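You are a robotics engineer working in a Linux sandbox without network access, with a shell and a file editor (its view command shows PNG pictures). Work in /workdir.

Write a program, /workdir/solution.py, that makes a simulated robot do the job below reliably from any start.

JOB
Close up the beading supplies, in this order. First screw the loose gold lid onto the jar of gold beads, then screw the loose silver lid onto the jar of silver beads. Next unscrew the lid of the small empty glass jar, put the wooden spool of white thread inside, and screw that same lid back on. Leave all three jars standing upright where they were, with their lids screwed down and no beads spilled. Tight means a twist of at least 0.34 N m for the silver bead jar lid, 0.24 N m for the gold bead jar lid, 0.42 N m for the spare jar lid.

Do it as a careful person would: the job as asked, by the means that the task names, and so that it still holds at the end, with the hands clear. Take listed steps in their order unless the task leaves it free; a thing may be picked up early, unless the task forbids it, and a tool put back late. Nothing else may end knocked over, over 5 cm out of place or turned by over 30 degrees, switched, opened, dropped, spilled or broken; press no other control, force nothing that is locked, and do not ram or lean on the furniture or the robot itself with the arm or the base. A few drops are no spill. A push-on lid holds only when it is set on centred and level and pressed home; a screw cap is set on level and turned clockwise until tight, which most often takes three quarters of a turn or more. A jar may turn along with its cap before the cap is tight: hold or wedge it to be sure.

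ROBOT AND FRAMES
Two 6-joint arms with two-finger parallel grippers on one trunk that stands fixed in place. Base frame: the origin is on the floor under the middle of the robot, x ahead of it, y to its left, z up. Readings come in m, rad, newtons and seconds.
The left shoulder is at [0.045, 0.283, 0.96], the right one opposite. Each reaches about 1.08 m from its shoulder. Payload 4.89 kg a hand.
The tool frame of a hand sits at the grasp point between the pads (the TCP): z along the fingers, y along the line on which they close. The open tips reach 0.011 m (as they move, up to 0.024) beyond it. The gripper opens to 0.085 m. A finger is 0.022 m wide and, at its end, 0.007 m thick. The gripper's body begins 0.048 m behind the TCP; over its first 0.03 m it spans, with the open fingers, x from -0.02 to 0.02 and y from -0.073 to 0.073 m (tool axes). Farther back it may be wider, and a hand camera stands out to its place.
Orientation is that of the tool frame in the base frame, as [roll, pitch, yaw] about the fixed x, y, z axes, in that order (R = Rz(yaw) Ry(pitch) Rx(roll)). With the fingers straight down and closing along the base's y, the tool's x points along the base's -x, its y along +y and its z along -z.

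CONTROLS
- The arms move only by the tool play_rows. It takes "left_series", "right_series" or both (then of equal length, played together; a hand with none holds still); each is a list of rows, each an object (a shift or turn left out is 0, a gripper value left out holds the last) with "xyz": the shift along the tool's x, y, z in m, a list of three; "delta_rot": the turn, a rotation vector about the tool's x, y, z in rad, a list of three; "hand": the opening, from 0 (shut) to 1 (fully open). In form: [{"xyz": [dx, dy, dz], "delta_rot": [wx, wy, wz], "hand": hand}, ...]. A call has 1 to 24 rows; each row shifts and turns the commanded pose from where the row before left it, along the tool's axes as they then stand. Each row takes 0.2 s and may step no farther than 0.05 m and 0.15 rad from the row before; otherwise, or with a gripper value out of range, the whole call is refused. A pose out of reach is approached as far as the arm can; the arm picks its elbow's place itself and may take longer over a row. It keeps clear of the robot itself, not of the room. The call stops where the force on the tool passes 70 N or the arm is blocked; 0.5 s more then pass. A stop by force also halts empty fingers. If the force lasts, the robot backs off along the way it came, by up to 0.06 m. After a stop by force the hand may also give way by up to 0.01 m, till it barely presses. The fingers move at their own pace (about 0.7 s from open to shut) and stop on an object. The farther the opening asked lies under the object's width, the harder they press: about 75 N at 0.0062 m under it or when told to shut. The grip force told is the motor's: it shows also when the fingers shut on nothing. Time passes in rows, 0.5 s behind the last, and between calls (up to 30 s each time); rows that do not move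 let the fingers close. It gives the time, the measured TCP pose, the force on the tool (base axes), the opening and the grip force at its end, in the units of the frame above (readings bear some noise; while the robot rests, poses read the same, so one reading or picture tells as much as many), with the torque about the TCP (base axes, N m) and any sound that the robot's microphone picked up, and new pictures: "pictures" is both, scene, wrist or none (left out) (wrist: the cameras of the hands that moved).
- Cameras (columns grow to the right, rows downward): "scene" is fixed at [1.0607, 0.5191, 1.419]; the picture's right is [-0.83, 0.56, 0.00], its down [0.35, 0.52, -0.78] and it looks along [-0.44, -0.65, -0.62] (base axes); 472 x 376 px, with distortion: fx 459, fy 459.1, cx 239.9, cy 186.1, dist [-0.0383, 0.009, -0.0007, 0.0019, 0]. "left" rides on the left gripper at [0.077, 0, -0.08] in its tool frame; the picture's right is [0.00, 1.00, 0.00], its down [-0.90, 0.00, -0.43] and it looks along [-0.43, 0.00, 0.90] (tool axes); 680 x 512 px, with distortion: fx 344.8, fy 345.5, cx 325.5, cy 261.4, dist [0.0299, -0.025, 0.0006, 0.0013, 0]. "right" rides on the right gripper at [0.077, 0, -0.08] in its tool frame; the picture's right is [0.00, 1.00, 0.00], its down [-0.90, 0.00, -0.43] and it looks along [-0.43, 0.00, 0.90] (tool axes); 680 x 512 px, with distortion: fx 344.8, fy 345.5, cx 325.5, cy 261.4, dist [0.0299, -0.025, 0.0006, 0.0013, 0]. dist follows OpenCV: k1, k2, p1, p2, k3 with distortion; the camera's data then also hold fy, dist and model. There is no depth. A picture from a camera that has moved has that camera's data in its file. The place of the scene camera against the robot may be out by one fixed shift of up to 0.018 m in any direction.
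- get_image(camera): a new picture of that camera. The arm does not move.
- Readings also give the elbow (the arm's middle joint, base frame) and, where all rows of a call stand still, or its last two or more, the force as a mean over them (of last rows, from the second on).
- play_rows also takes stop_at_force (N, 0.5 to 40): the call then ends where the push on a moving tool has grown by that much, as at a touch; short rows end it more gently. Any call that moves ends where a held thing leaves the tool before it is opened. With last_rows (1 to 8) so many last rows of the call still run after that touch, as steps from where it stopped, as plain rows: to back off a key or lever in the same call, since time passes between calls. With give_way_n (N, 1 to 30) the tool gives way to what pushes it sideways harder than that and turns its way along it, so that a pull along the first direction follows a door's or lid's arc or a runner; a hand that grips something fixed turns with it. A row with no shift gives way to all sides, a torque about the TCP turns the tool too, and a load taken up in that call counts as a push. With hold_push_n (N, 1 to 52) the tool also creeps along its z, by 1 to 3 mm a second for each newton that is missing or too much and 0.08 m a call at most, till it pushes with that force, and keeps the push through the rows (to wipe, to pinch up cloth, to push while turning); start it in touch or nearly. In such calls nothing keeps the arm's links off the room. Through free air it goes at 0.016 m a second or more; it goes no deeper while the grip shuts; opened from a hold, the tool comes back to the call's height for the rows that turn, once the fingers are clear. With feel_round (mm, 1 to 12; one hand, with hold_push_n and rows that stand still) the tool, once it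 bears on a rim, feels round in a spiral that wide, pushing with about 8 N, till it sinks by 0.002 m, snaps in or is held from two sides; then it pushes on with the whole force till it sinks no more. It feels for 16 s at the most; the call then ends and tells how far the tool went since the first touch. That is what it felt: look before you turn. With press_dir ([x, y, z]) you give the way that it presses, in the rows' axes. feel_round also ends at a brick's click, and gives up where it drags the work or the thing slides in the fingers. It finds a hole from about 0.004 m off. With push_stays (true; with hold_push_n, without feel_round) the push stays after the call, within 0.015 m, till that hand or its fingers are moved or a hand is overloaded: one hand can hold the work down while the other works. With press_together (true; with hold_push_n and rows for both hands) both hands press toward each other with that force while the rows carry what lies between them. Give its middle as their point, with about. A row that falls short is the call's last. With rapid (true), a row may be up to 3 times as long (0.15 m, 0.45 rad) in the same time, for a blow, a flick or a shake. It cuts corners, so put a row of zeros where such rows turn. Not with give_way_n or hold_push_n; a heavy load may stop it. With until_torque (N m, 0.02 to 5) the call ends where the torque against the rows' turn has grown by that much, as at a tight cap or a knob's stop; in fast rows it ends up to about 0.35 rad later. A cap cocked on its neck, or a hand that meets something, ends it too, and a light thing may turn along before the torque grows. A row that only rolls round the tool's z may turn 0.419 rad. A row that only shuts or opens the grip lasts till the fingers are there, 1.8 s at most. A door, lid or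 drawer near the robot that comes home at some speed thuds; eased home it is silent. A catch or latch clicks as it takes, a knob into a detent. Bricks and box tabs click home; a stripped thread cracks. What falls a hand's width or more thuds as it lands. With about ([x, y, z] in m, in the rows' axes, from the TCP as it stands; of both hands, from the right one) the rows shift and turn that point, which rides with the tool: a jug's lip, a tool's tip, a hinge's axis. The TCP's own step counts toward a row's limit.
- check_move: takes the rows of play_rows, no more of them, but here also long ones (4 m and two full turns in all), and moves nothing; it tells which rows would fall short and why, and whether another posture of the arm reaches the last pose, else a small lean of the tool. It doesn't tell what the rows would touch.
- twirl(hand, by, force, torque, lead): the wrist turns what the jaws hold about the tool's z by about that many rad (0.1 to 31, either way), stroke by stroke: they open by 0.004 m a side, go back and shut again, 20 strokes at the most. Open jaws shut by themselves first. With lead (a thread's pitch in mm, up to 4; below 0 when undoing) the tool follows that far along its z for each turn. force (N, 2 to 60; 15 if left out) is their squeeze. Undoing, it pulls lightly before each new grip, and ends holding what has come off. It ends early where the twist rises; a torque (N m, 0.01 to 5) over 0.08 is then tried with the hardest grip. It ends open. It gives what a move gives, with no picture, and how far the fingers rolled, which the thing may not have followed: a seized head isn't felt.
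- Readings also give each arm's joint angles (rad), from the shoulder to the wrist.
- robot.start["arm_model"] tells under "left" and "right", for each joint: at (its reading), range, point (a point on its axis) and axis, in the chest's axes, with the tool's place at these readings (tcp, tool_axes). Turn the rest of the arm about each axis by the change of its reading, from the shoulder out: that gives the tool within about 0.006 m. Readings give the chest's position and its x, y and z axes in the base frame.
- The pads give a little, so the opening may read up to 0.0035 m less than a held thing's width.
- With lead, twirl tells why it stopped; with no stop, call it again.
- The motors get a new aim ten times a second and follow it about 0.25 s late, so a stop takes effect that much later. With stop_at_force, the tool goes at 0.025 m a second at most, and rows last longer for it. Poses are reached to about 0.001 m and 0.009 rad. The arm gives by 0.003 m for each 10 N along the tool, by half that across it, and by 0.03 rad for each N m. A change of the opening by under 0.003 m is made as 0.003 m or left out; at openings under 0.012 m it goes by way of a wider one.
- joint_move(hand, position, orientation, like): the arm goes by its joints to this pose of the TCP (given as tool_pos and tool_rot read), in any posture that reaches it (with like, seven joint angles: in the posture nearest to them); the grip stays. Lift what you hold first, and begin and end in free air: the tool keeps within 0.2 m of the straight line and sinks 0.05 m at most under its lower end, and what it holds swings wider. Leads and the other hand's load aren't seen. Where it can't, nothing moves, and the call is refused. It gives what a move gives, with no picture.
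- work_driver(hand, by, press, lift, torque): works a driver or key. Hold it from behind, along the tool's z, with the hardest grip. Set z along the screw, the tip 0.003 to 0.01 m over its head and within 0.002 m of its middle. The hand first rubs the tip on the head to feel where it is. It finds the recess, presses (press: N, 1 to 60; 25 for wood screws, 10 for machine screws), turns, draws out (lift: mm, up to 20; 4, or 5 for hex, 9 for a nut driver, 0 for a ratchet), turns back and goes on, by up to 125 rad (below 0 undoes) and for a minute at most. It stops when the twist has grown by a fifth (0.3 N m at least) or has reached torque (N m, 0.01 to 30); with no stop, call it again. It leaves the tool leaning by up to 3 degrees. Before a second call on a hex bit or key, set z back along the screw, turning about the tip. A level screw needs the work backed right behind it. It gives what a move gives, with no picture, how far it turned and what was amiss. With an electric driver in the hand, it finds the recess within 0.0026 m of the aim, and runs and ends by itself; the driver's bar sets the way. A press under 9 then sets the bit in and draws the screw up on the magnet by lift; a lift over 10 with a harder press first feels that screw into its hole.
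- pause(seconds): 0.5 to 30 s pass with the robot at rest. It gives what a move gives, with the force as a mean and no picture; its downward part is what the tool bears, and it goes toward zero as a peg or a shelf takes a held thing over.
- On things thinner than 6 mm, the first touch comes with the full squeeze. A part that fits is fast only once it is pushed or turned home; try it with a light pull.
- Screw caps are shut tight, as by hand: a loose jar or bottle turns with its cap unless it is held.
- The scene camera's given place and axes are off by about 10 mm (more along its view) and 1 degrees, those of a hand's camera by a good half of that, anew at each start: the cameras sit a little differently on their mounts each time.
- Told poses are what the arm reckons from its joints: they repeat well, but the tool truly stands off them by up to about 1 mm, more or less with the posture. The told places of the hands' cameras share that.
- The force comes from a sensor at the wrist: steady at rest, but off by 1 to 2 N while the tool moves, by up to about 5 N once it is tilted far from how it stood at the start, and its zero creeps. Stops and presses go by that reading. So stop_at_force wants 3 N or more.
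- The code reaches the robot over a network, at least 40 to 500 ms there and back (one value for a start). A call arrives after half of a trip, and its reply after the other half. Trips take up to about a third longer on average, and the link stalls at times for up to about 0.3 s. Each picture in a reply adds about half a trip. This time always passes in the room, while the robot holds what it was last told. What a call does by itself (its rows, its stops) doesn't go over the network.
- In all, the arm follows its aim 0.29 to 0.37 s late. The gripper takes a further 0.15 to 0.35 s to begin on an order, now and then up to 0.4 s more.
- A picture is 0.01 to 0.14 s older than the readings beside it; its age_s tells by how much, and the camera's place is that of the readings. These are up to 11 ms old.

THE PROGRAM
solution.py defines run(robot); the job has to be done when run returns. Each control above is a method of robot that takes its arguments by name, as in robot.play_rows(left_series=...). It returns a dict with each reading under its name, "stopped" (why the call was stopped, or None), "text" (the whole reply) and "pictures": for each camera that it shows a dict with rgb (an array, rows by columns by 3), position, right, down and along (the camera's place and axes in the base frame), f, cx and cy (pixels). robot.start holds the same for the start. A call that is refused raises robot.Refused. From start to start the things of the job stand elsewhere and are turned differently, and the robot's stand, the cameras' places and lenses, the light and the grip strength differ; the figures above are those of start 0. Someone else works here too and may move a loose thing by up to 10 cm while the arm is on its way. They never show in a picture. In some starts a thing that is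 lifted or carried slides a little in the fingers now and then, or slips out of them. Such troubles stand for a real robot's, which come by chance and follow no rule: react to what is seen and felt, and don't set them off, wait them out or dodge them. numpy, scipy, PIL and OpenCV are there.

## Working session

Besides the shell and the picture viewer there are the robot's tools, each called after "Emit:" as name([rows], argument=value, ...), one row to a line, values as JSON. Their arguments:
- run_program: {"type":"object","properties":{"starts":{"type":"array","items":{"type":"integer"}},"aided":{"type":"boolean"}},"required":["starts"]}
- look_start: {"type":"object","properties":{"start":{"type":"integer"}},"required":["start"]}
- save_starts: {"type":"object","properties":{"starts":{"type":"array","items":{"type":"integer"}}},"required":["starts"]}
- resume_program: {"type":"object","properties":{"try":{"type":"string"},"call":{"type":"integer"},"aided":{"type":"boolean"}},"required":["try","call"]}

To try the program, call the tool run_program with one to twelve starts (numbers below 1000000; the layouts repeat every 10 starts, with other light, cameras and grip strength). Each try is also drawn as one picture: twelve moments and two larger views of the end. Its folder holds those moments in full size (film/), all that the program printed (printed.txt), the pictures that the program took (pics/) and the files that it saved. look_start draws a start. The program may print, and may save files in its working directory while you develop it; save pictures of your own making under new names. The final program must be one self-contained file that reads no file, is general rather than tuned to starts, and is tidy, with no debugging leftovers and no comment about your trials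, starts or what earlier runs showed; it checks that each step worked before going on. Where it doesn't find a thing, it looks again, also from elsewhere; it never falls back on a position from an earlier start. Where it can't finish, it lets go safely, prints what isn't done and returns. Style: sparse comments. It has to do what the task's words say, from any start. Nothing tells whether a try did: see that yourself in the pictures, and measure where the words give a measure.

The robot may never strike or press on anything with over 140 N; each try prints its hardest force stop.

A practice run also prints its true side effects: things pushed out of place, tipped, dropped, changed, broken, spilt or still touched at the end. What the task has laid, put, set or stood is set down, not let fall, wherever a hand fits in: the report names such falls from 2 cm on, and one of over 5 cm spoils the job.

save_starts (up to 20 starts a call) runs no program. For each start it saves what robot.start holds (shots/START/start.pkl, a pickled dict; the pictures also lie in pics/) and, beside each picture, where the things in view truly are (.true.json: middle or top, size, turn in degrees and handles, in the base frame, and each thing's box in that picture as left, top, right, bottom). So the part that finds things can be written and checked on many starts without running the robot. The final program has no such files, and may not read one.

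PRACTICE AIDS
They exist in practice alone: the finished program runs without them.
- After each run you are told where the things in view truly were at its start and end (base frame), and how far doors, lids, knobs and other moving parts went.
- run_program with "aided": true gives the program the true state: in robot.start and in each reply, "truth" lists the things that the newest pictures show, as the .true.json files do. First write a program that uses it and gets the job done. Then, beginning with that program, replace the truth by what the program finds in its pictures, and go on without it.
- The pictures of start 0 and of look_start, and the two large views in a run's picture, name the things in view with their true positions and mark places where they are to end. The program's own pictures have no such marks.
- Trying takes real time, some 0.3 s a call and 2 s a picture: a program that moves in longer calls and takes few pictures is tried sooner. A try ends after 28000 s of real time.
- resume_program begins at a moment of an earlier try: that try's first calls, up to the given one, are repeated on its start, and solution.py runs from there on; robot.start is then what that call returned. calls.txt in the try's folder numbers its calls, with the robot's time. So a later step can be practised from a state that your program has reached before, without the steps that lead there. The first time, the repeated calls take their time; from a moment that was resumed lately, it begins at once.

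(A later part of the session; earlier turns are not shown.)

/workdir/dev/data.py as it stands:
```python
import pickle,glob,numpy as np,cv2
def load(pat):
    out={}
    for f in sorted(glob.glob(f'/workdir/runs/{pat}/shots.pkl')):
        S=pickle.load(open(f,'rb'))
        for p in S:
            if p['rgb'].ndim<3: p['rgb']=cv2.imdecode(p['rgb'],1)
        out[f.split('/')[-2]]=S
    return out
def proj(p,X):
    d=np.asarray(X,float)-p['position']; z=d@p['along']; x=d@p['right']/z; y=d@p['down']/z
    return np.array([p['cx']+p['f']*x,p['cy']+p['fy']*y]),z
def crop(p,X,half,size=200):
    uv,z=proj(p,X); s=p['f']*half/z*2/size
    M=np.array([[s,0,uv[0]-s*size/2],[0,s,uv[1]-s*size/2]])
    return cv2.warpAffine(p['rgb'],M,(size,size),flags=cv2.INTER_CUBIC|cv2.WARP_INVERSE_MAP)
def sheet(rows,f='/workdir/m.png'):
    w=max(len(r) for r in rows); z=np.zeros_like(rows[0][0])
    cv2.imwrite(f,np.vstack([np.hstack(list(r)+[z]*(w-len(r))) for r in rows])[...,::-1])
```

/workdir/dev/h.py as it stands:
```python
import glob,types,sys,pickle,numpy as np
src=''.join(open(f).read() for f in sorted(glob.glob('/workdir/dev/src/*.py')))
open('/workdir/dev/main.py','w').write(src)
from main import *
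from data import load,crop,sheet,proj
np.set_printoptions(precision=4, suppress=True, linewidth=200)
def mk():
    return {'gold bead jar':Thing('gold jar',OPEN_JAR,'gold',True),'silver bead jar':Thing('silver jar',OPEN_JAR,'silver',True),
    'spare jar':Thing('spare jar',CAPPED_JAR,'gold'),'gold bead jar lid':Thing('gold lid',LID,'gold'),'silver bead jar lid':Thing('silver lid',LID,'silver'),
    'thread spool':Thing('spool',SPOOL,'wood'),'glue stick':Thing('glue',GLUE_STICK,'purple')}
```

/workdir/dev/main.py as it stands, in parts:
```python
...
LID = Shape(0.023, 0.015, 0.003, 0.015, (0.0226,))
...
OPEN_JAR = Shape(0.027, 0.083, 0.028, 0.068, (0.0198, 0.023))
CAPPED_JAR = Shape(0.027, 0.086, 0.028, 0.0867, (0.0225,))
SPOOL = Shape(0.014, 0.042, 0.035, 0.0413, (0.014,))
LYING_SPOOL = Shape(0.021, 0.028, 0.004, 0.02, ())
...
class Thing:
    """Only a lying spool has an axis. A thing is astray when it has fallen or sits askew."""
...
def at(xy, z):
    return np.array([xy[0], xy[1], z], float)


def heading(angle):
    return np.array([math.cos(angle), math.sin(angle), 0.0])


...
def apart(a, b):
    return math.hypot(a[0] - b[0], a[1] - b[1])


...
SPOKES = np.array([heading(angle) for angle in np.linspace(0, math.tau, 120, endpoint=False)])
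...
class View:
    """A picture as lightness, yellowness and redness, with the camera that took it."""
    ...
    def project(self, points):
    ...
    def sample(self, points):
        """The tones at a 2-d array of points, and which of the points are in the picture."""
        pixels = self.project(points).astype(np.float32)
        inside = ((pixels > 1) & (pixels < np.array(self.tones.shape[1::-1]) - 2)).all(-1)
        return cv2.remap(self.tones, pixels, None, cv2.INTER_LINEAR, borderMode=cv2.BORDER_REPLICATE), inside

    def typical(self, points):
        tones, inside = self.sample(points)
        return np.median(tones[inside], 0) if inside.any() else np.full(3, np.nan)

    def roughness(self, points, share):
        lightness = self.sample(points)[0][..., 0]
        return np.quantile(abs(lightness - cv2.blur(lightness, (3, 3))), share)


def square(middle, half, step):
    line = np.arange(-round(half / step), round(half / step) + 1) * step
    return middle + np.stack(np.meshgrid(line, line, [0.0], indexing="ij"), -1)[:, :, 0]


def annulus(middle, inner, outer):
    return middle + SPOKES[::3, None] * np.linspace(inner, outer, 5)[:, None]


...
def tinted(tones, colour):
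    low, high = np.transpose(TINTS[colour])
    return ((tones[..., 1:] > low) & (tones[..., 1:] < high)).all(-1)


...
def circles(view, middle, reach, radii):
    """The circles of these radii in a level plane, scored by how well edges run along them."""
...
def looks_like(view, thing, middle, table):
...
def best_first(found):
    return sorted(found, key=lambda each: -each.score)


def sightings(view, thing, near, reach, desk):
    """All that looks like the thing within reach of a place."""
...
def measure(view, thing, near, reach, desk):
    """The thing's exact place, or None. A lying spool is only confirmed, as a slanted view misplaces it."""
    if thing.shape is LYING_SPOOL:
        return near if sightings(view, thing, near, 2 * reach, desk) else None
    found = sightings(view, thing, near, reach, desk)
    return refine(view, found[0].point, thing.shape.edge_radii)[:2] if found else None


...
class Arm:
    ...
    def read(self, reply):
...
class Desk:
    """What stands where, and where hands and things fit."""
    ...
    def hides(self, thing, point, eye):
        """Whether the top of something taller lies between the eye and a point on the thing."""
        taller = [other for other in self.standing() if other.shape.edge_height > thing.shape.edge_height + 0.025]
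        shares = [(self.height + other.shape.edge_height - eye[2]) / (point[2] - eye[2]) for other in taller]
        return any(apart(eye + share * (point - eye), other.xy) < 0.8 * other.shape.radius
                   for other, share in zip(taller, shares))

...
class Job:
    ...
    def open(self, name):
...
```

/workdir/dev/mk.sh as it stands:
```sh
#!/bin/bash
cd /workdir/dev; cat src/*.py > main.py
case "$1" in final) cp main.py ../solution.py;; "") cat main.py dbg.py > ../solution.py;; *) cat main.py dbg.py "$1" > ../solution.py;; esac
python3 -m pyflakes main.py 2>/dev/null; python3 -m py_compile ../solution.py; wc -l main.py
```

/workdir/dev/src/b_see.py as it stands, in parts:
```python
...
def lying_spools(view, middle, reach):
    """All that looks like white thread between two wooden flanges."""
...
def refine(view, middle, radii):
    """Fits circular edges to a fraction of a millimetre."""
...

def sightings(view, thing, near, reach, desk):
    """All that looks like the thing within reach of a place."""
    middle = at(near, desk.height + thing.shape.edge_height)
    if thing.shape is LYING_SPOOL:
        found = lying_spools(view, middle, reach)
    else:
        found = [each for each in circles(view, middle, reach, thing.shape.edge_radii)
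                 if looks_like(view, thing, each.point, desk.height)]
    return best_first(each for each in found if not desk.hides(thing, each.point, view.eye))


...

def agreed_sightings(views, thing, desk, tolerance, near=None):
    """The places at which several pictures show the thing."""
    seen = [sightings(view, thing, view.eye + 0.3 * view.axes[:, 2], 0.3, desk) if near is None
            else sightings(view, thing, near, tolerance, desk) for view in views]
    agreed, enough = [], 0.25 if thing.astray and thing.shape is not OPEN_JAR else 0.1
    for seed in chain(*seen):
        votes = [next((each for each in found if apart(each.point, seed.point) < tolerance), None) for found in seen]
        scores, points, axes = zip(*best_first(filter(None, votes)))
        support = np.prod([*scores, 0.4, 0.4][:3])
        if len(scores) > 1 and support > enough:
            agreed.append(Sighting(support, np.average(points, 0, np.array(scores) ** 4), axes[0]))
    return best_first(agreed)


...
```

View /workdir/dev/s105.png

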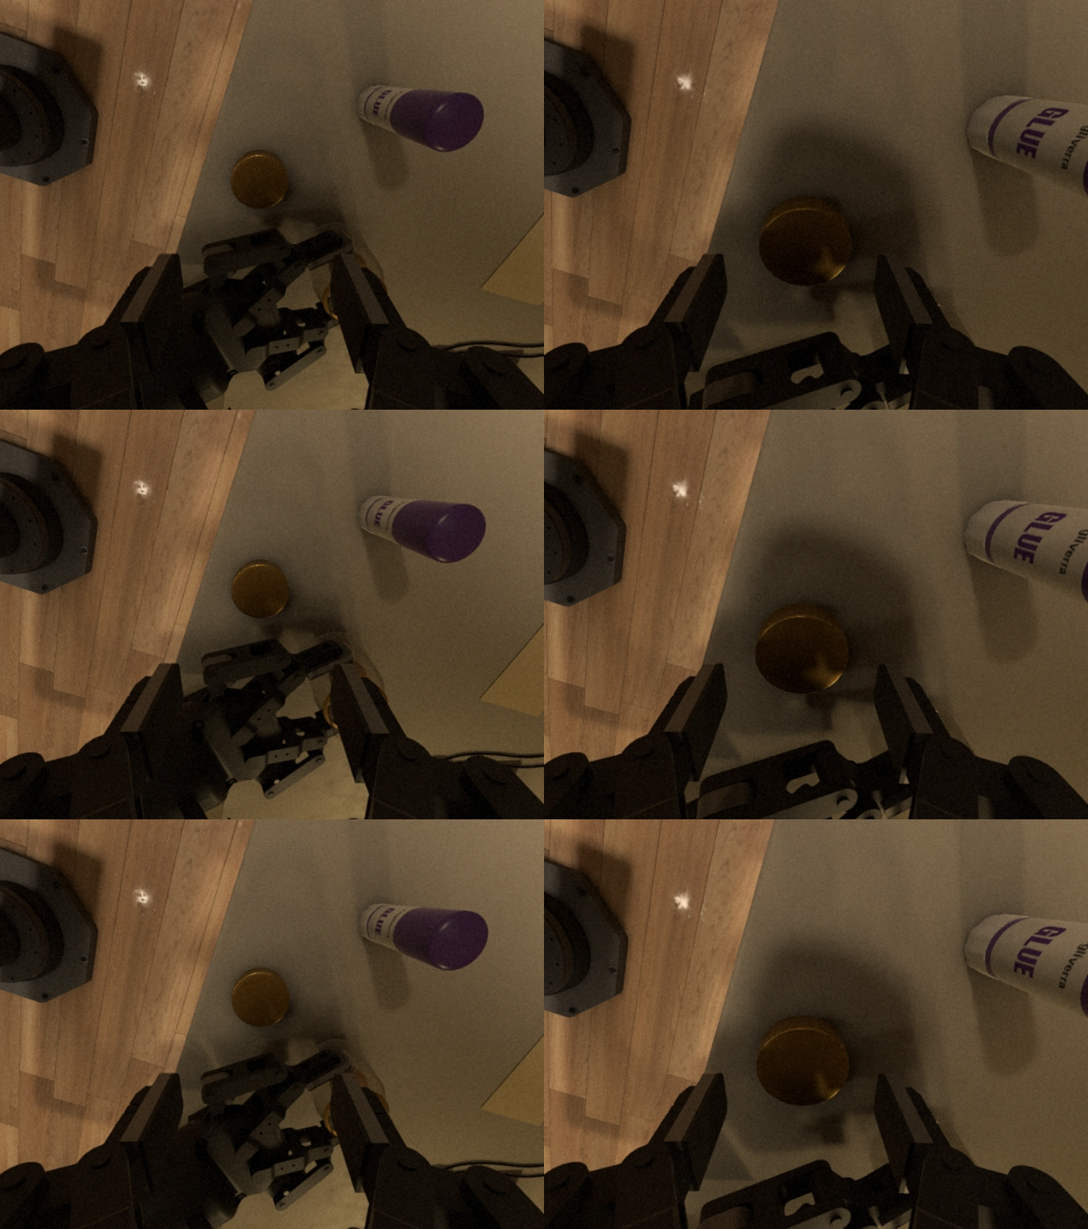

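```bash
cd /workdir/dev; cat > t105.py <<'EOF'
from h import *
import json
from PIL import Image
def pic(run,k):
    d=json.load(open(f'/workdir/runs/{run}/pics/{k}.json')); d['rgb']=np.asarray(Image.open(f'/workdir/runs/{run}/pics/{k}.png').convert('RGB'))
    for q in('position','right','down','along'): d[q]=np.array(d[q])
    return d
if __name__=='__main__':
  lid=Thing('l',LID,'gold')
  for k in ['339_left','341_left','384_left','386_left','433_left','435_left','481_left','483_left','528_left','530_left','576_left','578_left']:
    try: p=pic('016_start105',k)
    except Exception as e: print(k,'none'); continue
    v=View('left',p,np.zeros(6))
    mid=np.array([0.71,0.32,0.765])
    c=best_first(circles(v,mid,0.03,LID.edge_radii))
    if not c: print(k,'no circle'); continue
    m=c[0].point; r=0.0226
    ground=v.typical(annulus(at(m,0.75),0.045,0.1)); face=v.typical(annulus(m,0.45*r,0.8*r))
    print(k,round(float(c[0].score),2),m,'rough',round(float(v.roughness(square(m,0.55*r,r/12),0.85)),3),'tone',face-ground,'face',face,looks_like(v,lid,m,0.75))
EOF
python3 t105.py
```

```text
339_left none
341_left none
384_left 0.92 [0.709 0.322 0.765] rough 0.068 tone [-0.7627  0.5851  0.3309] face [3.5829 0.9652 0.6145] True
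386_left 0.79 [0.709 0.321 0.765] rough 0.096 tone [-0.9448  0.3766  0.347 ] face [3.1904 0.7903 0.6474] False
433_left 0.93 [0.709 0.322 0.765] rough 0.065 tone [-0.7737  0.5945  0.3226] face [3.6442 0.9814 0.6111] True
435_left 0.81 [0.71  0.321 0.765] rough 0.093 tone [-0.8916  0.4276  0.3464] face [3.2816 0.8372 0.6491] False
481_left 0.93 [0.709 0.322 0.765] rough 0.058 tone [-0.7689  0.583   0.3256] face [3.6448 0.9629 0.6078] True
483_left 0.79 [0.709 0.321 0.765] rough 0.098 tone [-0.9327  0.3834  0.3421] face [3.227  0.794  0.6363] False
528_left 0.93 [0.709 0.322 0.765] rough 0.062 tone [-0.7695  0.6008  0.3261] face [3.6862 0.9775 0.6115] True
530_left 0.78 [0.709 0.321 0.765] rough 0.094 tone [-0.9499  0.4408  0.3407] face [3.2909 0.8492 0.6451] False
576_left 0.93 [0.709 0.322 0.765] rough 0.057 tone [-0.7446  0.6073  0.3313] face [3.6872 0.9937 0.6208] True
578_left 0.85 [0.71  0.321 0.765] rough 0.078 tone [-0.9378  0.5095  0.3685] face [3.3639 0.9215 0.6716] True
```

```bash
cd /workdir/runs/016_start107; sed -n 120,215p calls.txt | cut -c1-150; ls pics | grep png | tr '\n' ' '; cat /workdir/dev/dbg.py; ls /workdir/dev; ls /workdir/runs/*/shots.pkl | wc -l; du -sh /workdir/runs; nproc
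```

```text
120 310.7 s play_rows
121 312.7 s play_rows
122 316.4 s play_rows
123 319.9 s joint_move
124 324.1 s joint_move
125 327.0 s play_rows
126 327.3 s get_image
127 330.3 s play_rows
128 330.7 s get_image
129 335.0 s play_rows
130 337.2 s play_rows
131 339.3 s play_rows
132 344.9 s play_rows
133 347.7 s play_rows
134 349.3 s play_rows
135 349.6 s get_image
136 352.0 s play_rows
137 352.4 s get_image
138 354.8 s play_rows
139 355.1 s get_image
140 356.4 s play_rows
141 359.3 s play_rows
142 359.6 s get_image
143 364.6 s play_rows
144 364.9 s get_image
145 367.3 s play_rows
146 369.4 s play_rows
147 371.4 s play_rows
148 375.0 s play_rows
149 377.9 s play_rows
150 379.7 s play_rows
151 382.0 s play_rows
152 399.8 s play_rows
153 401.2 s play_rows
154 403.9 s play_rows
155 409.8 s play_rows
156 415.5 s play_rows
157 418.5 s play_rows
158 420.5 s play_rows
159 422.5 s play_rows
160 428.1 s play_rows
161 430.1 s play_rows
162 431.7 s play_rows
163 433.7 s play_rows
164 436.6 s play_rows
165 440.1 s joint_move
166 442.1 s play_rows
167 442.4 s get_image
168 444.3 s play_rows
169 444.6 s get_image
170 446.7 s play_rows
171 447.0 s get_image
172 448.9 s play_rows
173 449.3 s get_image
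174 452.6 s play_rows
175 454.6 s play_rows
176 454.9 s get_image
177 456.8 s play_rows
178 457.1 s get_image
179 459.4 s play_rows
180 459.8 s get_image
181 462.0 s play_rows
182 462.3 s get_image
183 465.7 s play_rows
184 470.5 s joint_move
185 473.5 s play_rows
186 473.8 s get_image
187 476.8 s play_rows
188 477.2 s get_image
189 481.6 s play_rows
190 483.8 s play_rows
191 485.9 s play_rows
192 491.6 s play_rows
193 494.4 s play_rows
194 496.1 s play_rows
195 496.4 s get_image
196 498.8 s play_rows
197 499.2 s get_image
198 501.6 s play_rows
199 501.9 s get_image
200 503.3 s play_rows
201 506.1 s play_rows
202 506.4 s get_image
203 511.2 s play_rows
204 511.6 s get_image
205 513.9 s play_rows
206 516.7 s play_rows
207 518.7 s play_rows
208 521.5 s play_rows
209 523.4 s play_rows
210 526.7 s play_rows
211 531.4 s play_rows
212 533.5 s play_rows
213 534.6 s play_rows
214 536.6 s play_rows
215 539.7 s play_rows
000_left.png 000_right.png 000_scene.png 002_left.png 005_left.png 007_left.png 009_left.png 013_right.png 016_right.png 018_right.png 021_right.png 032_left.png 034_left.png 037_left.png 039_left.png 042_left.png 044_left.png 049_right.png 051_right.png 054_right.png 056_right.png 059_right.png 061_right.png 066_left.png 068_left.png 083_left.png 085_left.png 094_right.png 096_right.png 098_right.png 102_right.png 104_right.png 154_left.png 156_left.png 164_right.png 166_right.png 168_right.png 171_right.png 174_right.png 199_left.png 201_left.png 204_left.png 206_left.png 209_right.png 211_right.png 213_right.png 215_right.png 220_left.png 222_left.png 230_right.png 232_right.png 234_right.png 237_right.png 239_right.png 283_right.png 286_right.png 293_left.png 295_left.png 297_left.png 340_left.png 342_left.png 347_left.png 355_left.png 359_right.png 361_right.png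 368_left.png 370_left.png 373_left.png 376_left.png 378_left.png 

# ---- dev only ----
import pickle, time, resource; T0 = time.time()
np.set_printoptions(precision=4, suppress=True, linewidth=200)
LOG = open('log.txt', 'w'); SHOTS = []; TRUTH = {}; NOW = {'t': 0, 'n': 0}
def log(*a): print(*a, file=LOG, flush=True)
def T(*names):
    return {n: (np.round(TRUTH[n]['centre'], 4).tolist(), TRUTH[n].get('yaw'), TRUTH[n].get('tilt')) for n in TRUTH if any(k in n for k in names)}
class Spy:
    def __init__(s, robot): s.r = robot; s.start = robot.start; s.Refused = robot.Refused
    def __getattr__(s, name):
        f = getattr(s.r, name)
        def call(**kw):
            NOW['n'] += 1
            try: rep = f(**kw)
            except s.Refused as e: log('   REFUSED', name, e); raise
            t = rep.get('truth')
            if t:
                for x in (t.get('things', t) if isinstance(t, dict) else t): TRUTH[x['name']] = x
            if name == 'get_image':
                p = dict(rep['pictures'][kw['camera']]); p.update(cam=kw['camera'], truth=dict(TRUTH), n=NOW['n'], tag=NOW.get('in'))
                p['rgb'] = cv2.imencode('.png', np.asarray(p['rgb']))[1]; SHOTS.append(p); log(f"   #{NOW['n']} image {len(SHOTS)-1} {kw['camera']}")
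            else:
                h = kw.get('hand') or ('left' if 'left_series' in kw else 'right'); NOW['t'] = rep['time_s']
                opt = {k: v for k, v in kw.items() if k in ('stop_at_force', 'hold_push_n', 'feel_round', 'until_torque')}
                R = Rotation.from_euler('xyz', rep[h + '_tool_rot']).as_matrix()
                extra = [l for l in rep['text'].split('\n') if not l.startswith(('left_', 'right_', 'chest', 'time_s', 'right joints', 'left joints', 'taken'))]
                log(f"   #{NOW['n']} {rep['time_s']:.0f}s/{time.time()-T0:.0f} {h[0]} {name[:4]}{len(kw.get(h + '_series', []))} {list(opt.values())} p={np.array(rep[h+'_tool_pos'])} yaw={math.atan2(-R[0,1],R[1,1]):.2f} F={rep[h+'_force']} Mz={rep[h+'_ft_torque'][2]} w={rep[h+'_grip_width']}", (rep['stopped'] or '')[:90].replace('the force on the tool changed by as much as was asked', 'FORCE').split('; the comm')[0], extra if opt.get('feel_round') or 'heard' in rep['text'] or 'sound' in rep['text'] else '')
            return rep
        return call
def _wrap(name):
    f = getattr(Job, name)
    def g(self, *a, **k):
        log(f'>{name}', [getattr(x, 'name', getattr(x, 'hand', x if isinstance(x, str) else '')) for x in a]); NOW['in'] = name + ':' + ','.join(x.name for x in a if isinstance(x, Thing))
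        try: r = f(self, *a, **k)
        except Trouble as e: log(f'!{name}', e); raise
        if name == 'locate': log('  ', {t.name: None if t.xy is None else np.round(t.xy, 4).tolist() for t in self.desk.things}, self.desk.height)
        if name == 'sight': log('  ', a[1].xy, [(n, v) for n, v in T('jar', 'spool').items() if apart(v[0], a[1].xy) < 0.02])
        if name == 'calibrate': log('  ', a[0].mount)
        if name == 'stage': log('  ', r[0].top, r[0].hold, r[0].first_yaw, r[0].last_yaw, r[1])
        if name == 'holds_spool': log('   holds', r)
        if name == 'tighten': log('   turned', a[1].turned)
        return r
    setattr(Job, name, g)
for _n in ('survey', 'locate', 'sight', 'calibrate', 'probe', 'take', 'set_down', 'carry', 'withdraw', 'stage', 'hold', 'let_go', 'start_thread', 'tighten', 'close', 'open', 'stow_spool', 'holds_spool', 'put_back', 'right_lid', 'turn_over', 'bring'):
    if hasattr(Job, _n): _wrap(_n)
_run = run
def run(robot):
    try: (globals().get('experiment') or _run)(Spy(robot))
    finally:
        pickle.dump(SHOTS, open('shots.pkl', 'wb')); log('calls', NOW['n'], 'time', NOW['t'], 'real', time.time() - T0, 'cpu', time.process_time(), 'rss', resource.getrusage(0).ru_maxrss)
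data.py
dbg.py
e1.py
e2.py
e3.py
e4.py
e5.py
e6.py
fix.pkl
h.py
layouts.pkl
lib0.py
m1.txt
m2.txt
main.py
mk.sh
mock.py
mont.py
s105.png
see0.py
silver.pkl
silver2.pkl
sm.py
src
src_v1
src_v2
st.py
t.py
t10.py
t105.py
t11.py
t12.py
t13.py
t14.py
t15.py
t16.py
t17.py
t2.py
t3.py
t4.py
t5.py
t6.py
t7.py
t8.py
t9.py
x1.py
x2.py
x3.py
x4.py
56
3.5G	/workdir/runs
2
```

View /workdir/runs/016_start107/film.png

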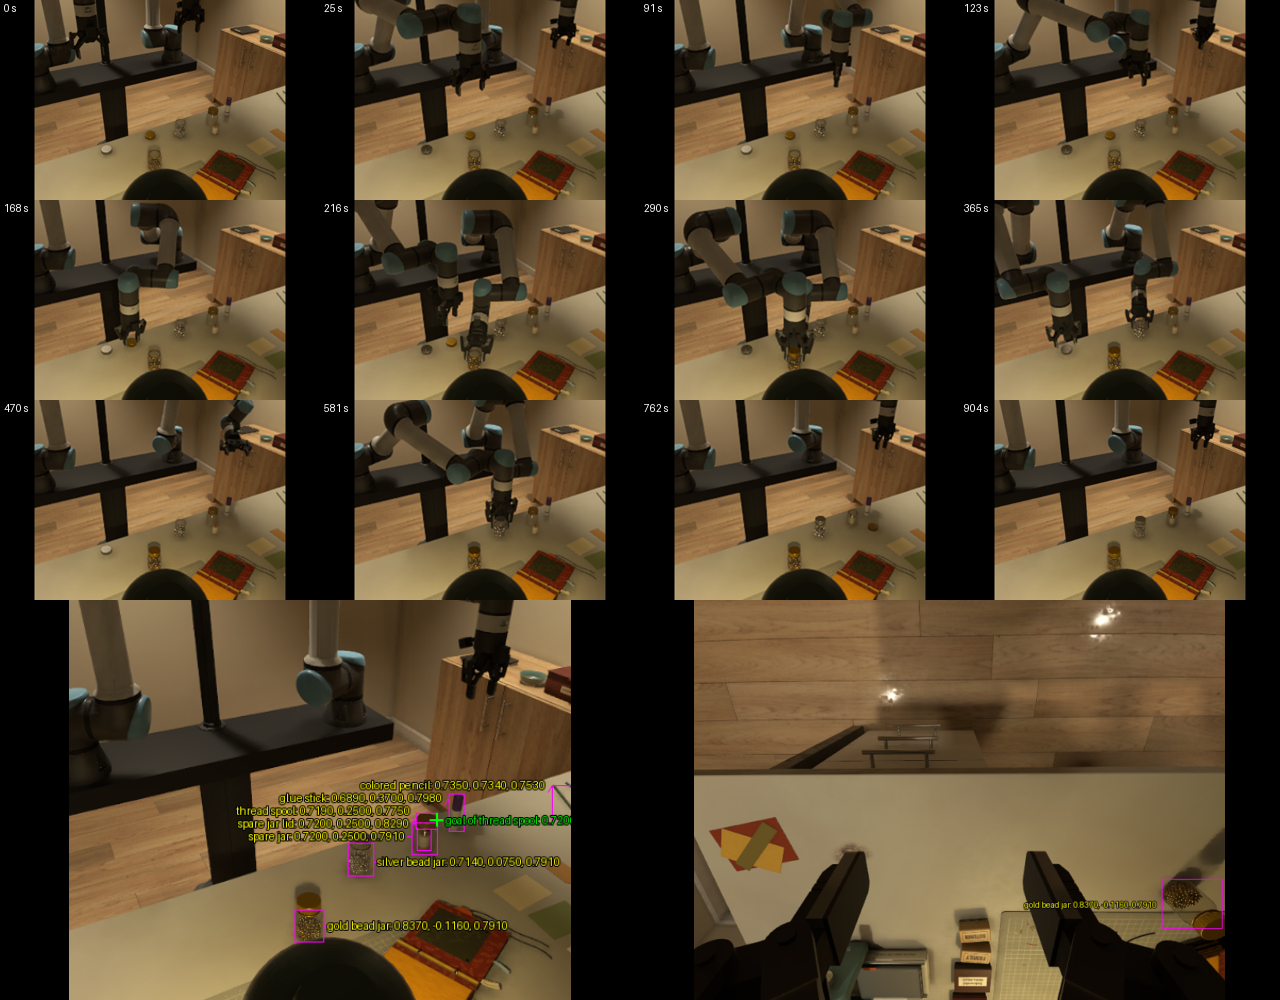

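```bash
cd /workdir/dev; cat > t107.py <<'EOF'
from t105 import *
run='016_start107'
jar=Thing('j',OPEN_JAR,'silver',True); lid=Thing('l',LID,'silver'); desk=Desk([])
rows=[]
for ks in (['154_left','156_left','164_right','166_right','168_right','171_right','174_right'],['220_left','222_left','230_right','232_right','234_right','237_right','239_right']):
    row=[]
    for i,k in enumerate(ks):
        p=pic(run,k); v=View(k[4:],p,np.zeros(6))
        t,near=(jar,(0.714,0.076)) if i<5 else (lid,(0.669,-0.25))
        f=sightings(v,t,np.array(near),0.012,desk); xy=measure(v,t,np.array(near),0.012,desk)
        print(k,[(round(float(e.score),2),e.point[:2]) for e in f],xy,p['position'])
        c=crop(p,at(near if xy is None else xy,0.75+t.shape.edge_height),0.04,220)
        if xy is not None:
            uv,z=proj(p,at(xy,0.75+t.shape.edge_height)); s=p['f']*0.04/z*2/220
            for r in t.shape.edge_radii:
                for q in v.project(at(xy,0.75+t.shape.edge_height)+SPOKES[::4]*r):
                    cv2.circle(c,tuple(int(round(a)) for a in (q-uv)/s+110),1,(0,255,0),-1)
        row.append(c)
    rows.append(row)
sheet(rows)
EOF
python3 t107.py
```

```text
154_left [(0.63, array([0.711, 0.08 ]))] [0.711  0.0794] [0.6301 0.1218 0.9931]
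156_left [(0.64, array([0.709, 0.081]))] [0.7107 0.0799] [0.6294 0.1227 0.957 ]
164_right [(0.49, array([0.715, 0.075]))] [0.7141 0.0767] [0.7897 0.0909 0.9562]
166_right [(0.49, array([0.716, 0.078]))] [0.7151 0.0769] [0.7816 0.0393 0.9559]
168_right [(0.55, array([0.716, 0.076]))] [0.7154 0.0763] [0.7422 0.004  0.9559]
171_right [(0.84, array([ 0.669, -0.251]))] [ 0.6707 -0.2504] [ 0.7442 -0.2608  0.9725]
174_right [(0.87, array([ 0.669, -0.251]))] [ 0.6701 -0.2499] [ 0.7459 -0.2615  0.8804]
220_left [(0.63, array([0.711, 0.08 ]))] [0.711  0.0797] [0.6293 0.1218 0.9935]
222_left [(0.64, array([0.709, 0.081]))] [0.7107 0.0799] [0.63   0.1222 0.9573]
230_right [(0.5, array([0.715, 0.074]))] [0.7141 0.0763] [0.7889 0.0914 0.9561]
232_right [(0.48, array([0.715, 0.077]))] [0.7149 0.0766] [0.7815 0.0401 0.9561]
234_right [(0.56, array([0.716, 0.076]))] [0.7156 0.0756] [0.7424 0.0045 0.9561]
237_right [(0.84, array([ 0.67 , -0.251]))] [ 0.6706 -0.251 ] [ 0.7465 -0.2626  0.9705]
239_right [(0.88, array([ 0.67 , -0.252]))] [ 0.6706 -0.2509] [ 0.7462 -0.2622  0.88  ]
```

View /workdir/m.png

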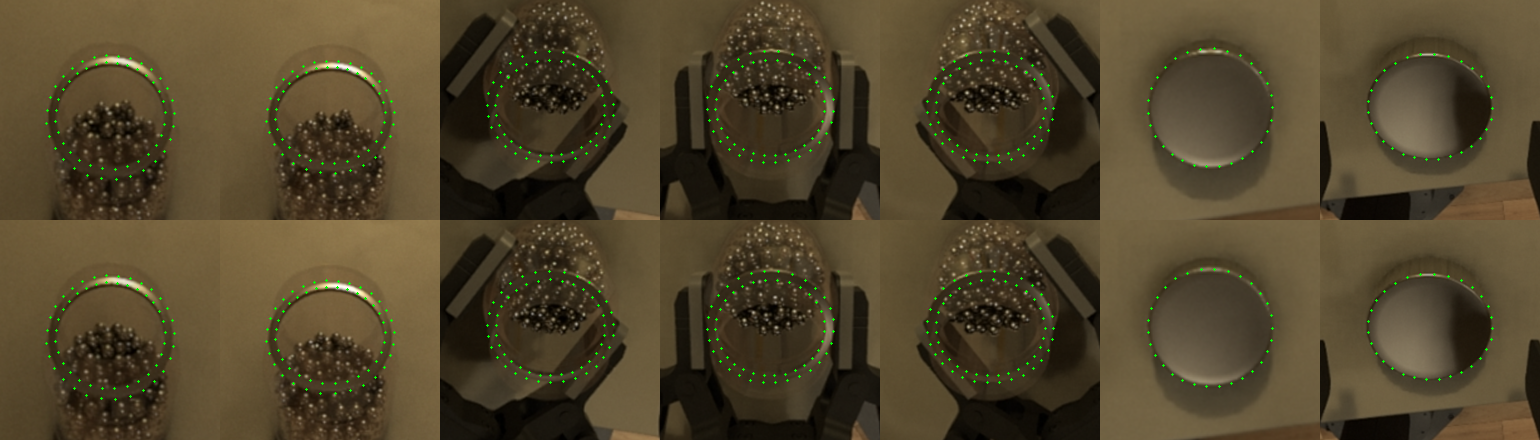

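```bash
cd /workdir/dev; cat > t18.py <<'EOF'
from h import *
import os
def feats(v,m,r):
    out=[]
    L=v.sample(square(m,0.55*r,r/12))[0][...,0]
    out.append(np.quantile(abs(L-cv2.blur(L,(3,3))),0.85))
    g=v.typical(annulus(at(m,0.75),0.045,0.1))[0]
    E=np.exp(L-g); out.append(np.quantile(abs(E-cv2.blur(E,(3,3))),0.85))
    F=cv2.blur(v.sample(square(m,0.55*r,r/36))[0][...,0],(3,3))[1::3,1::3]
    out.append(np.quantile(abs(F-cv2.blur(F,(3,3))),0.85))
    out.append(np.quantile(abs(F-cv2.medianBlur(np.ascontiguousarray(F),3)),0.85))
    out.append(np.quantile(abs(F-cv2.medianBlur(np.ascontiguousarray(F),5)),0.7))
    return out
R=[]
for f in sorted(glob.glob('/workdir/runs/*/shots.pkl')):
    name=f.split('/')[-2]
    if name[:3] not in sys.argv[1].split(','): continue
    S=pickle.load(open(f,'rb'))
    tr0={}
    for p in S[:8]:
        for k,x in p['truth'].items(): tr0.setdefault(k,x)
    for i,p in enumerate(S[:34]):
        if p['rgb'].ndim<3: p['rgb']=cv2.imdecode(p['rgb'],1)
        v=View(p['cam'],p,np.zeros(6)); tr=p['truth']
        for n,shape,col,pos in (('gold bead jar lid',LID,'gold',1),('silver bead jar lid',LID,'silver',1),('spare jar',CAPPED_JAR,'gold',1),('gold bead jar',CAPPED_JAR,'gold',0),('silver bead jar',CAPPED_JAR,'silver',0),('gold bead jar',LID,'gold',0),('silver bead jar',LID,'silver',0)):
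            if n not in tr: continue
            c=np.array(tr[n]['centre'])
            if pos and shape is LID and c[2]>0.76: continue
            if not pos and n+' lid' in tr and tr[n+' lid']['centre'][2]>0.76: continue
            if not pos and i>22: continue
            mid=at(c,0.75+shape.edge_height)
            uv=v.project(mid)
            if not (20<uv[0]<660 and 20<uv[1]<340): continue
            cs=best_first(circles(v,mid,0.015 if pos else 0.04,shape.edge_radii))
            r=shape.edge_radii[0]
            for e in cs[:1 if pos else 3]:
                tone=v.typical(annulus(e.point,0.45*r,0.8*r))-v.typical(annulus(at(e.point,0.75),0.045,0.1))
                if tinted(tone,col) and (e.score>0.6 or not pos): R.append((name,i,n,shape is LID,pos,float(e.score),float(np.linalg.norm(v.eye-e.point)),*feats(v,e.point,r)))
pickle.dump(R,open(f'rough_{sys.argv[2]}.pkl','wb')); print(len(R))
EOF
ls /workdir/runs/*/shots.pkl | cut -d/ -f4 | cut -c1-3 | uniq -c | tr '\n' ' '
(timeout 550 python3 t18.py 011,009,008,007 a &  timeout 550 python3 t18.py 015,010,006,005 b; wait)
python3 - <<'EOF'
import pickle,numpy as np
np.set_printoptions(precision=3,suppress=True,linewidth=200)
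R=pickle.load(open('/workdir/dev/rough_a.pkl','rb'))+pickle.load(open('/workdir/dev/rough_b.pkl','rb'))
for j in range(5):
    P=np.array([r[7+j] for r in R if r[4]]); N=np.array([r[7+j] for r in R if not r[4]])
    print(j,len(P),len(N),'pos',np.quantile(P,[.5,.9,.97,.99,1]),'neg',np.quantile(N,[0,.01,.03,.1,.25,.5]))
EOF
```

```text
      1 002       1 004       1 005       1 006       8 007       1 008       1 009       4 010      10 011      10 012       1 013       7 014      10 015 1245
1531
0 1224 1552 pos [0.018 0.037 0.045 0.052 0.108] neg [0.007 0.015 0.027 0.083 0.155 0.22 ]
1 1224 1552 pos [0.011 0.018 0.023 0.03  0.076] neg [0.006 0.012 0.02  0.051 0.082 0.114]
2 1224 1552 pos [0.014 0.027 0.034 0.043 0.102] neg [0.005 0.011 0.019 0.063 0.128 0.179]
3 1224 1552 pos [0.012 0.025 0.029 0.033 0.047] neg [0.002 0.007 0.011 0.035 0.113 0.17 ]
4 1224 1552 pos [0.01  0.022 0.026 0.031 0.04 ] neg [0.002 0.008 0.01  0.025 0.09  0.145]
```

```bash
cd /workdir/dev; python3 - <<'EOF'
import pickle,numpy as np
R=pickle.load(open('rough_a.pkl','rb'))+pickle.load(open('rough_b.pkl','rb'))
N=[r for r in R if not r[4]]
print('old pass',sum(r[7]<0.08 for r in N), 'score>.55', sum(r[7]<0.08 and r[5]>.55 for r in N))
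for j,ths in ((3,(0.05,0.06,0.07,0.08)),(4,(0.045,0.05,0.06))):
  for th in ths: print(j,th,sum(r[7+j]<th for r in N),sum(r[7+j]<th and r[5]>.55 for r in N), 'capped', sum(r[7+j]<th and not r[3] for r in N), sum(r[7]<0.08 and not r[3] for r in N))
EOF
cat > t19.py <<'EOF'
from t105 import *
exec(open('t18.py').read().split('R=[]')[0].split('import os')[1])
import os
for k in sorted(f[:-4] for f in os.listdir('/workdir/runs/016_start105/pics') if f.endswith('.png') and 340<int(f[:3])<440):
    v=View('left',pic('016_start105',k),np.zeros(6))
    c=best_first(circles(v,np.array([0.71,0.32,0.765]),0.015,LID.edge_radii))
    if c: print(k,round(float(c[0].score),2),np.array(feats(v,c[0].point,0.0226)))
EOF
python3 t19.py
```

```text
old pass 151 score>.55 93
3 0.05 194 127 capped 99 71
3 0.06 221 136 capped 110 71
3 0.07 252 151 capped 124 71
3 0.08 276 158 capped 128 71
4 0.045 236 155 capped 122 71
4 0.05 246 159 capped 125 71
4 0.06 269 168 capped 136 71
347_left 0.9 [0.0426 0.0299 0.0333 0.0332 0.0253]
349_left 0.94 [0.0426 0.0248 0.026  0.0257 0.0228]
351_left 0.93 [0.037  0.022  0.029  0.0273 0.0242]
353_left 0.9 [0.0328 0.0214 0.0233 0.0219 0.0204]
376_left 0.94 [0.0225 0.0293 0.0177 0.0128 0.0108]
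378_left 0.95 [0.0239 0.031  0.019  0.0136 0.0116]
380_left 0.6 [0.05   0.0502 0.0317 0.0211 0.016 ]
384_left 0.92 [0.0683 0.0308 0.0477 0.0441 0.039 ]
386_left 0.79 [0.0963 0.038  0.0613 0.0484 0.0462]
395_left 0.9 [0.0364 0.021  0.032  0.0307 0.0259]
397_left 0.94 [0.0404 0.0237 0.0304 0.0301 0.0258]
399_left 0.94 [0.0339 0.0225 0.0264 0.0234 0.02  ]
401_left 0.88 [0.035  0.0213 0.0246 0.0231 0.0201]
425_left 0.94 [0.0237 0.0329 0.0193 0.0135 0.0114]
428_left 0.95 [0.025  0.0321 0.0162 0.0121 0.0119]
430_left 0.64 [0.0331 0.0397 0.0237 0.02   0.0162]
433_left 0.93 [0.0654 0.0278 0.0424 0.0397 0.0326]
435_left 0.81 [0.0928 0.0364 0.0654 0.0536 0.0519]
```

```bash
cd /workdir/dev; cat > t20.py <<'EOF'
from h import *
rng=np.random.default_rng(0)
NM={'jar of gold beads':'gold bead jar','jar of silver beads':'silver bead jar','spare jar':'spare jar','gold lid':'gold bead jar lid','silver lid':'silver bead jar lid',"spare jar's lid":'spare jar lid','spool':'thread spool'}
R=[];F=[]
for f in sorted(glob.glob('/workdir/runs/*/shots.pkl')):
    name=f.split('/')[-2]
    if name[:3] not in sys.argv[1].split(','): continue
    S=pickle.load(open(f,'rb'))
    for i,p in enumerate(S):
        if not (p['tag'] or '').startswith('sight:'): continue
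        n=NM.get(p['tag'][6:]); tr=p['truth']
        if n not in tr: continue
        p['rgb']=cv2.imdecode(p['rgb'],1); v=View(p['cam'],p,np.zeros(6)); c=np.array(tr[n]['centre'])
        col='silver' if 'silver' in n else 'wood' if 'spool' in n else 'gold'
        if 'lid' in n: shape=LID
        elif 'spool' in n: shape=SPOOL
        else:
            l=tr.get(n+' lid'); shape=CAPPED_JAR if l and l['centre'][2]>0.82 and apart(l['centre'],c)<0.06 else OPEN_JAR
        t=Thing(n,shape,col,'bead' in n and 'lid' not in n)
        mid=at(c,0.75+shape.edge_height)
        if np.linalg.norm(v.eye-mid)>0.2: continue
        cs=best_first(circles(v,mid,0.009,shape.edge_radii))
        if not cs: R.append((name,i,n,shape.height,0,False,0,0,0)); continue
        m=cs[0].point; r=np.mean(shape.edge_radii); g=v.typical(annulus(at(m,0.75),0.045,0.1))
        if shape is OPEN_JAR and t.beads:
            pile=square(at(m,0.772),0.014,0.002); tone,x=v.typical(pile),v.roughness(pile,0.5)
        elif shape is OPEN_JAR:
            tone=v.typical(annulus(m,r-0.001,r+0.001)); x=tone[1]-v.typical(annulus(m,0.7*r,0.8*r))[1]
        else:
            tone=v.typical(annulus(m,0.45*r,0.8*r)); x=v.roughness(square(m,0.55*r,r/12),0.85) if shape is not SPOOL else np.linalg.norm(v.typical(annulus(m,0,0.0015))-tone)
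        R.append((name,i,n,shape.height,float(cs[0].score),bool(looks_like(v,t,m,0.75)),float(x),*(tone-g)[1:]))
        for d in (0.015,0.025,0.04,0.06):
            q=mid+d*heading(rng.uniform(0,7)); cs=[e for e in circles(v,q,0.007,shape.edge_radii) if apart(e.point,m)>0.003]
            F.append((shape.height,d,max([e.score for e in cs],default=0)))
pickle.dump((R,F),open(f'close_{sys.argv[2]}.pkl','wb'))
EOF
(timeout 550 python3 t20.py 011,009,008,007 a &  timeout 550 python3 t20.py 015,010,006,005 b; wait)
python3 - <<'EOF'
import pickle,numpy as np
np.set_printoptions(precision=2,suppress=True,linewidth=200)
a,b=[pickle.load(open(f'/workdir/dev/close_{k}.pkl','rb')) for k in 'ab']; R=a[0]+b[0]; F=np.array(a[1]+b[1])
for k in sorted({r[2:4] for r in R}):
    X=np.array([r[4:] for r in R if r[2:4]==k],float); ok=X[:,1]>0
    if ok.any(): print(k,len(X),'rej',(~ok).sum(),'score',np.quantile(X[ok,0],[0,.05,.5]),'x',np.quantile(X[ok,2],[0,.5,1]),'yel',np.quantile(X[ok,3],[0,.5,1]),'red',np.quantile(X[ok,4],[0,.5,1]))
print([ (r[0],r[1],r[2],r[3],round(r[4],2)) for r in R if not r[5]][:30])
for h in np.unique(F[:,0]):
    s=F[F[:,0]==h][:,2]; print(h,len(s),[(s>t).sum() for t in (.4,.5,.55,.6,.65,.7)])
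EOF
```

```text
('gold bead jar', 0.083) 93 rej 6 score [0.63 0.79 0.85] x [0.09 0.13 0.28] yel [0.18 0.3  0.53] red [0.14 0.24 0.45]
('gold bead jar', 0.086) 12 rej 0 score [0.75 0.76 0.92] x [0.02 0.02 0.04] yel [0.8  0.86 0.96] red [0.3  0.34 0.37]
('gold bead jar lid', 0.015) 35 rej 2 score [0.85 0.89 0.94] x [0.01 0.03 0.08] yel [0.51 0.86 0.99] red [0.28 0.35 0.48]
('silver bead jar', 0.083) 99 rej 8 score [0.43 0.45 0.61] x [0.06 0.12 0.18] yel [-0.06 -0.01  0.06] red [-0.02  0.02  0.12]
('silver bead jar', 0.086) 20 rej 3 score [0.65 0.68 0.73] x [0.01 0.02 0.02] yel [-0.03  0.    0.05] red [-0.04 -0.01  0.03]
('silver bead jar lid', 0.015) 31 rej 3 score [0.68 0.73 0.85] x [0.01 0.03 0.08] yel [-0.22 -0.05  0.04] red [-0.13  0.    0.08]
('spare jar', 0.083) 72 rej 8 score [0.82 0.84 0.89] x [0.2  0.36 0.45] yel [0.25 0.41 0.49] red [0.16 0.26 0.3 ]
('spare jar', 0.086) 89 rej 8 score [0.79 0.82 0.87] x [0.01 0.03 0.05] yel [0.32 0.56 0.65] red [0.14 0.32 0.39]
('spare jar lid', 0.015) 21 rej 3 score [0.8  0.83 0.89] x [0.02 0.03 0.04] yel [0.33 0.52 0.64] red [0.16 0.29 0.38]
('thread spool', 0.042) 54 rej 0 score [0.78 0.83 0.93] x [0.82 1.27 1.64] yel [0.31 0.35 0.41] red [0.28 0.31 0.34]
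[('011_start52', 24, 'gold bead jar lid', 0.015, 0), ('011_start52', 33, 'silver bead jar', 0.086, 0), ('011_start52', 34, 'spare jar', 0.086, 0), ('011_start52', 35, 'spare jar', 0.086, 0), ('011_start52', 43, 'spare jar', 0.083, 0), ('011_start52', 44, 'spare jar', 0.083, 0), ('011_start53', 47, 'spare jar', 0.086, 0), ('011_start53', 56, 'spare jar lid', 0.015, 0), ('011_start57', 22, 'gold bead jar', 0.083, 0), ('011_start57', 23, 'gold bead jar', 0.083, 0), ('011_start57', 27, 'silver bead jar', 0.083, 0), ('011_start57', 28, 'silver bead jar', 0.083, 0), ('011_start59', 26, 'silver bead jar', 0.083, 0), ('011_start59', 39, 'silver bead jar', 0.083, 0), ('011_start59', 45, 'spare jar', 0.086, 0), ('011_start59', 48, 'spare jar', 0.083, 0.56), ('011_start59', 52, 'spare jar', 0.083, 0.72), ('011_start59', 54, 'spare jar lid', 0.015, 0), ('011_start60', 21, 'gold bead jar', 0.083, 0), ('011_start60', 25, 'silver bead jar', 0.083, 0), ('011_start60', 26, 'silver bead jar', 0.083, 0), ('011_start60', 29, 'silver bead jar', 0.083, 0), ('011_start60', 31, 'silver bead jar lid', 0.015, 0), ('011_start60', 32, 'silver bead jar', 0.086, 0), ('011_start60', 33, 'silver bead jar', 0.086, 0), ('011_start60', 34, 'spare jar', 0.086, 0), ('011_start60', 35, 'spare jar', 0.086, 0), ('011_start60', 41, 'spare jar', 0.083, 0), ('011_start60', 42, 'spare jar', 0.083, 0), ('010_start43', 57, 'gold bead jar lid', 0.015, 0)]
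0.015 320 [np.int64(5), np.int64(1), np.int64(0), np.int64(0), np.int64(0), np.int64(0)]
0.042 216 [np.int64(4), np.int64(0), np.int64(0), np.int64(0), np.int64(0), np.int64(0)]
0.083 980 [np.int64(17), np.int64(2), np.int64(1), np.int64(1), np.int64(1), np.int64(0)]
0.086 440 [np.int64(2), np.int64(0), np.int64(0), np.int64(0), np.int64(0), np.int64(0)]
```

```bash
cd /workdir/dev; python3 - <<'EOF'
import pickle,numpy as np
from itertools import groupby
a,b=[pickle.load(open(f'close_{k}.pkl','rb')) for k in 'ab']; R=a[0]+b[0]
for n in ('silver bead jar','gold bead jar'):
  for k,g in groupby([r for r in R if r[2]==n and r[3]==0.083],key=lambda r:r[0]):
    print(n[0],k[-7:],' '.join(f'{r[1]}:{r[4]:.2f}/{r[7] if n[0]=="g" else r[8]:.2f}' for r in g))
EOF
```

```text
s _start0 25:0.65/0.06 26:0.63/0.06 27:0.62/0.06 28:0.67/0.08 29:0.48/0.00
s _start0 25:0.66/0.06 26:0.65/0.06 28:0.66/0.07 29:0.47/0.01
s start51 30:0.65/0.09 31:0.44/0.02
s start52 25:0.68/0.02 26:0.76/0.02 27:0.54/0.00 28:0.54/0.03 29:0.44/0.01
s start53 41:0.68/0.03 42:0.54/0.01
s start54 27:0.54/0.10 28:0.61/0.12 29:0.45/0.02
s start55 25:0.69/0.06 26:0.72/0.07 27:0.60/0.06 28:0.64/0.05 29:0.64/0.01
s start56 29:0.67/0.02 30:0.71/0.02 32:0.73/0.02 33:0.46/0.01
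s start57 27:0.00/0.00 28:0.00/0.00 29:0.51/0.03
s start58 52:0.64/0.05 53:0.52/0.02
s start59 25:0.49/0.00 26:0.00/0.00 27:0.47/-0.02 38:0.48/-0.00 39:0.00/0.00 40:0.49/-0.02
s start60 25:0.00/0.00 26:0.00/0.00 27:0.64/0.11 28:0.70/0.10 29:0.00/0.00
s start71 31:0.63/0.05 32:0.65/0.04 33:0.47/0.00 34:0.56/-0.00 35:0.51/-0.00
s start72 27:0.71/0.06 28:0.76/0.08 30:0.61/0.09 31:0.47/0.02 32:0.63/0.02 33:0.63/0.05
s start73 44:0.69/0.06 45:0.66/0.06 46:0.49/0.02 47:0.46/0.02 48:0.52/0.02
s start74 30:0.00/0.00 31:0.50/0.01 32:0.46/0.01 33:0.56/0.02
s start75 27:0.65/0.06 28:0.72/0.08 32:0.72/0.08 33:0.50/0.01 34:0.61/0.00 35:0.59/0.02
s start76 31:0.65/0.08 32:0.70/0.08 33:0.60/0.09 34:0.68/0.08 35:0.45/0.02 36:0.53/0.02 37:0.53/0.03
s start77 30:0.67/0.00 31:0.49/0.00 32:0.46/0.00 33:0.51/-0.00
s start78 32:0.67/0.07 33:0.56/0.04 34:0.52/0.04 35:0.52/0.04
s start79 27:0.69/0.02 28:0.74/0.02 29:0.48/-0.00 30:0.52/-0.00 31:0.55/0.00
s start80 27:0.66/0.05 28:0.66/0.04 29:0.66/0.02 30:0.73/0.03 31:0.45/-0.01 32:0.43/-0.01 33:0.46/-0.00
g _start0 20:0.89/0.34 21:0.87/0.35 22:0.82/0.34
g _start0 21:0.86/0.31 22:0.82/0.33
g start51 20:0.77/0.36 21:0.82/0.35 23:0.81/0.41 24:0.87/0.30
g start52 21:0.84/0.27 22:0.87/0.28
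g start53 23:0.84/0.34 24:0.85/0.24 36:0.84/0.34 37:0.84/0.23
g start54 23:0.91/0.33 24:0.83/0.34
g start55 21:0.84/0.31 22:0.87/0.26
g start56 20:0.83/0.40 21:0.84/0.36 22:0.79/0.37 23:0.83/0.34 24:0.87/0.22
g start57 22:0.00/0.00 23:0.00/0.00 24:0.87/0.20
g start58 20:0.86/0.53 21:0.88/0.44 23:0.86/0.31 24:0.85/0.26 35:0.87/0.31 44:0.87/0.34 45:0.84/0.29 46:0.85/0.24
g start59 21:0.90/0.27 22:0.63/0.30
g start60 21:0.00/0.00 22:0.85/0.38
g start71 20:0.81/0.30 21:0.83/0.27 23:0.83/0.36 24:0.86/0.28 25:0.86/0.24 26:0.83/0.20
g start72 20:0.85/0.40 21:0.87/0.37 22:0.88/0.29 23:0.87/0.26 24:0.89/0.26
g start73 23:0.85/0.38 24:0.83/0.22 25:0.86/0.20 26:0.85/0.19 38:0.85/0.37 39:0.81/0.23 40:0.87/0.22 41:0.84/0.20
g start74 23:0.90/0.28 24:0.85/0.30 25:0.00/0.00 26:0.00/0.00
g start75 20:0.85/0.38 21:0.86/0.36 22:0.86/0.28 23:0.87/0.26 24:0.87/0.22
g start76 20:0.79/0.52 21:0.82/0.46 22:0.79/0.53 23:0.79/0.40 24:0.89/0.23 25:0.89/0.25 26:0.84/0.23
g start77 22:0.81/0.47 23:0.83/0.36 24:0.86/0.18 25:0.85/0.17 26:0.83/0.19
g start78 20:0.88/0.42 21:0.87/0.48 23:0.86/0.35 24:0.85/0.24 25:0.88/0.25 26:0.87/0.26
g start79 21:0.89/0.27 22:0.85/0.29 23:0.89/0.30 24:0.89/0.29
g start80 21:0.86/0.27 22:0.86/0.29 23:0.89/0.25 24:0.91/0.24
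```

```bash
cd /workdir/dev; cp -r src src_v3; python3 - <<'EOF'
p='src/b_see.py'; s=open(p).read()
old=s[s.index('def sightings('):s.index('def agreed_sightings(')]
new='''def sightings(view, thing, near, reach, desk, convincing=math.inf):
    """All within reach of a place that looks like the thing, or whose outline alone is convincing."""
    middle = at(near, desk.height + thing.shape.edge_height)
    if thing.shape is LYING_SPOOL:
        found = lying_spools(view, middle, reach)
    else:
        found = [each for each in circles(view, middle, reach, thing.shape.edge_radii)
                 if each.score > convincing or looks_like(view, thing, each.point, desk.height)]
    return best_first(each for each in found if not desk.hides(thing, each.point, view.eye))


def measure(view, thing, near, reach, desk):
    """The thing's exact place, or None. A lying spool is only confirmed, as a slanted view misplaces it."""
    if thing.shape is LYING_SPOOL:
        return near if sightings(view, thing, near, 2 * reach, desk) else None
    # A hand's shadow can spoil colour and texture, so a clear outline will do right where the thing is expected.
    found = sightings(view, thing, near, reach, desk, convincing=0.55 if reach < 0.01 else math.inf)
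    return refine(view, found[0].point, thing.shape.edge_radii)[:2] if found else None


'''
open(p,'w').write(s.replace(old,new))
EOF
./mk.sh; python3 - <<'EOF'
import sys; sys.path.insert(0,'/workdir/dev')
from t105 import *
for k in ['386_left','435_left','483_left','530_left','578_left']:
    print(k,measure(View('left',pic('016_start105',k),np.zeros(6)),Thing('l',LID,'gold'),np.array([0.709,0.321]),0.007,Desk([])))
EOF
```

```text
1228 main.py
386_left [0.7099 0.3201]
435_left [0.7099 0.3204]
483_left [0.7096 0.3201]
530_left [0.7099 0.3196]
578_left [0.7097 0.3201]
```

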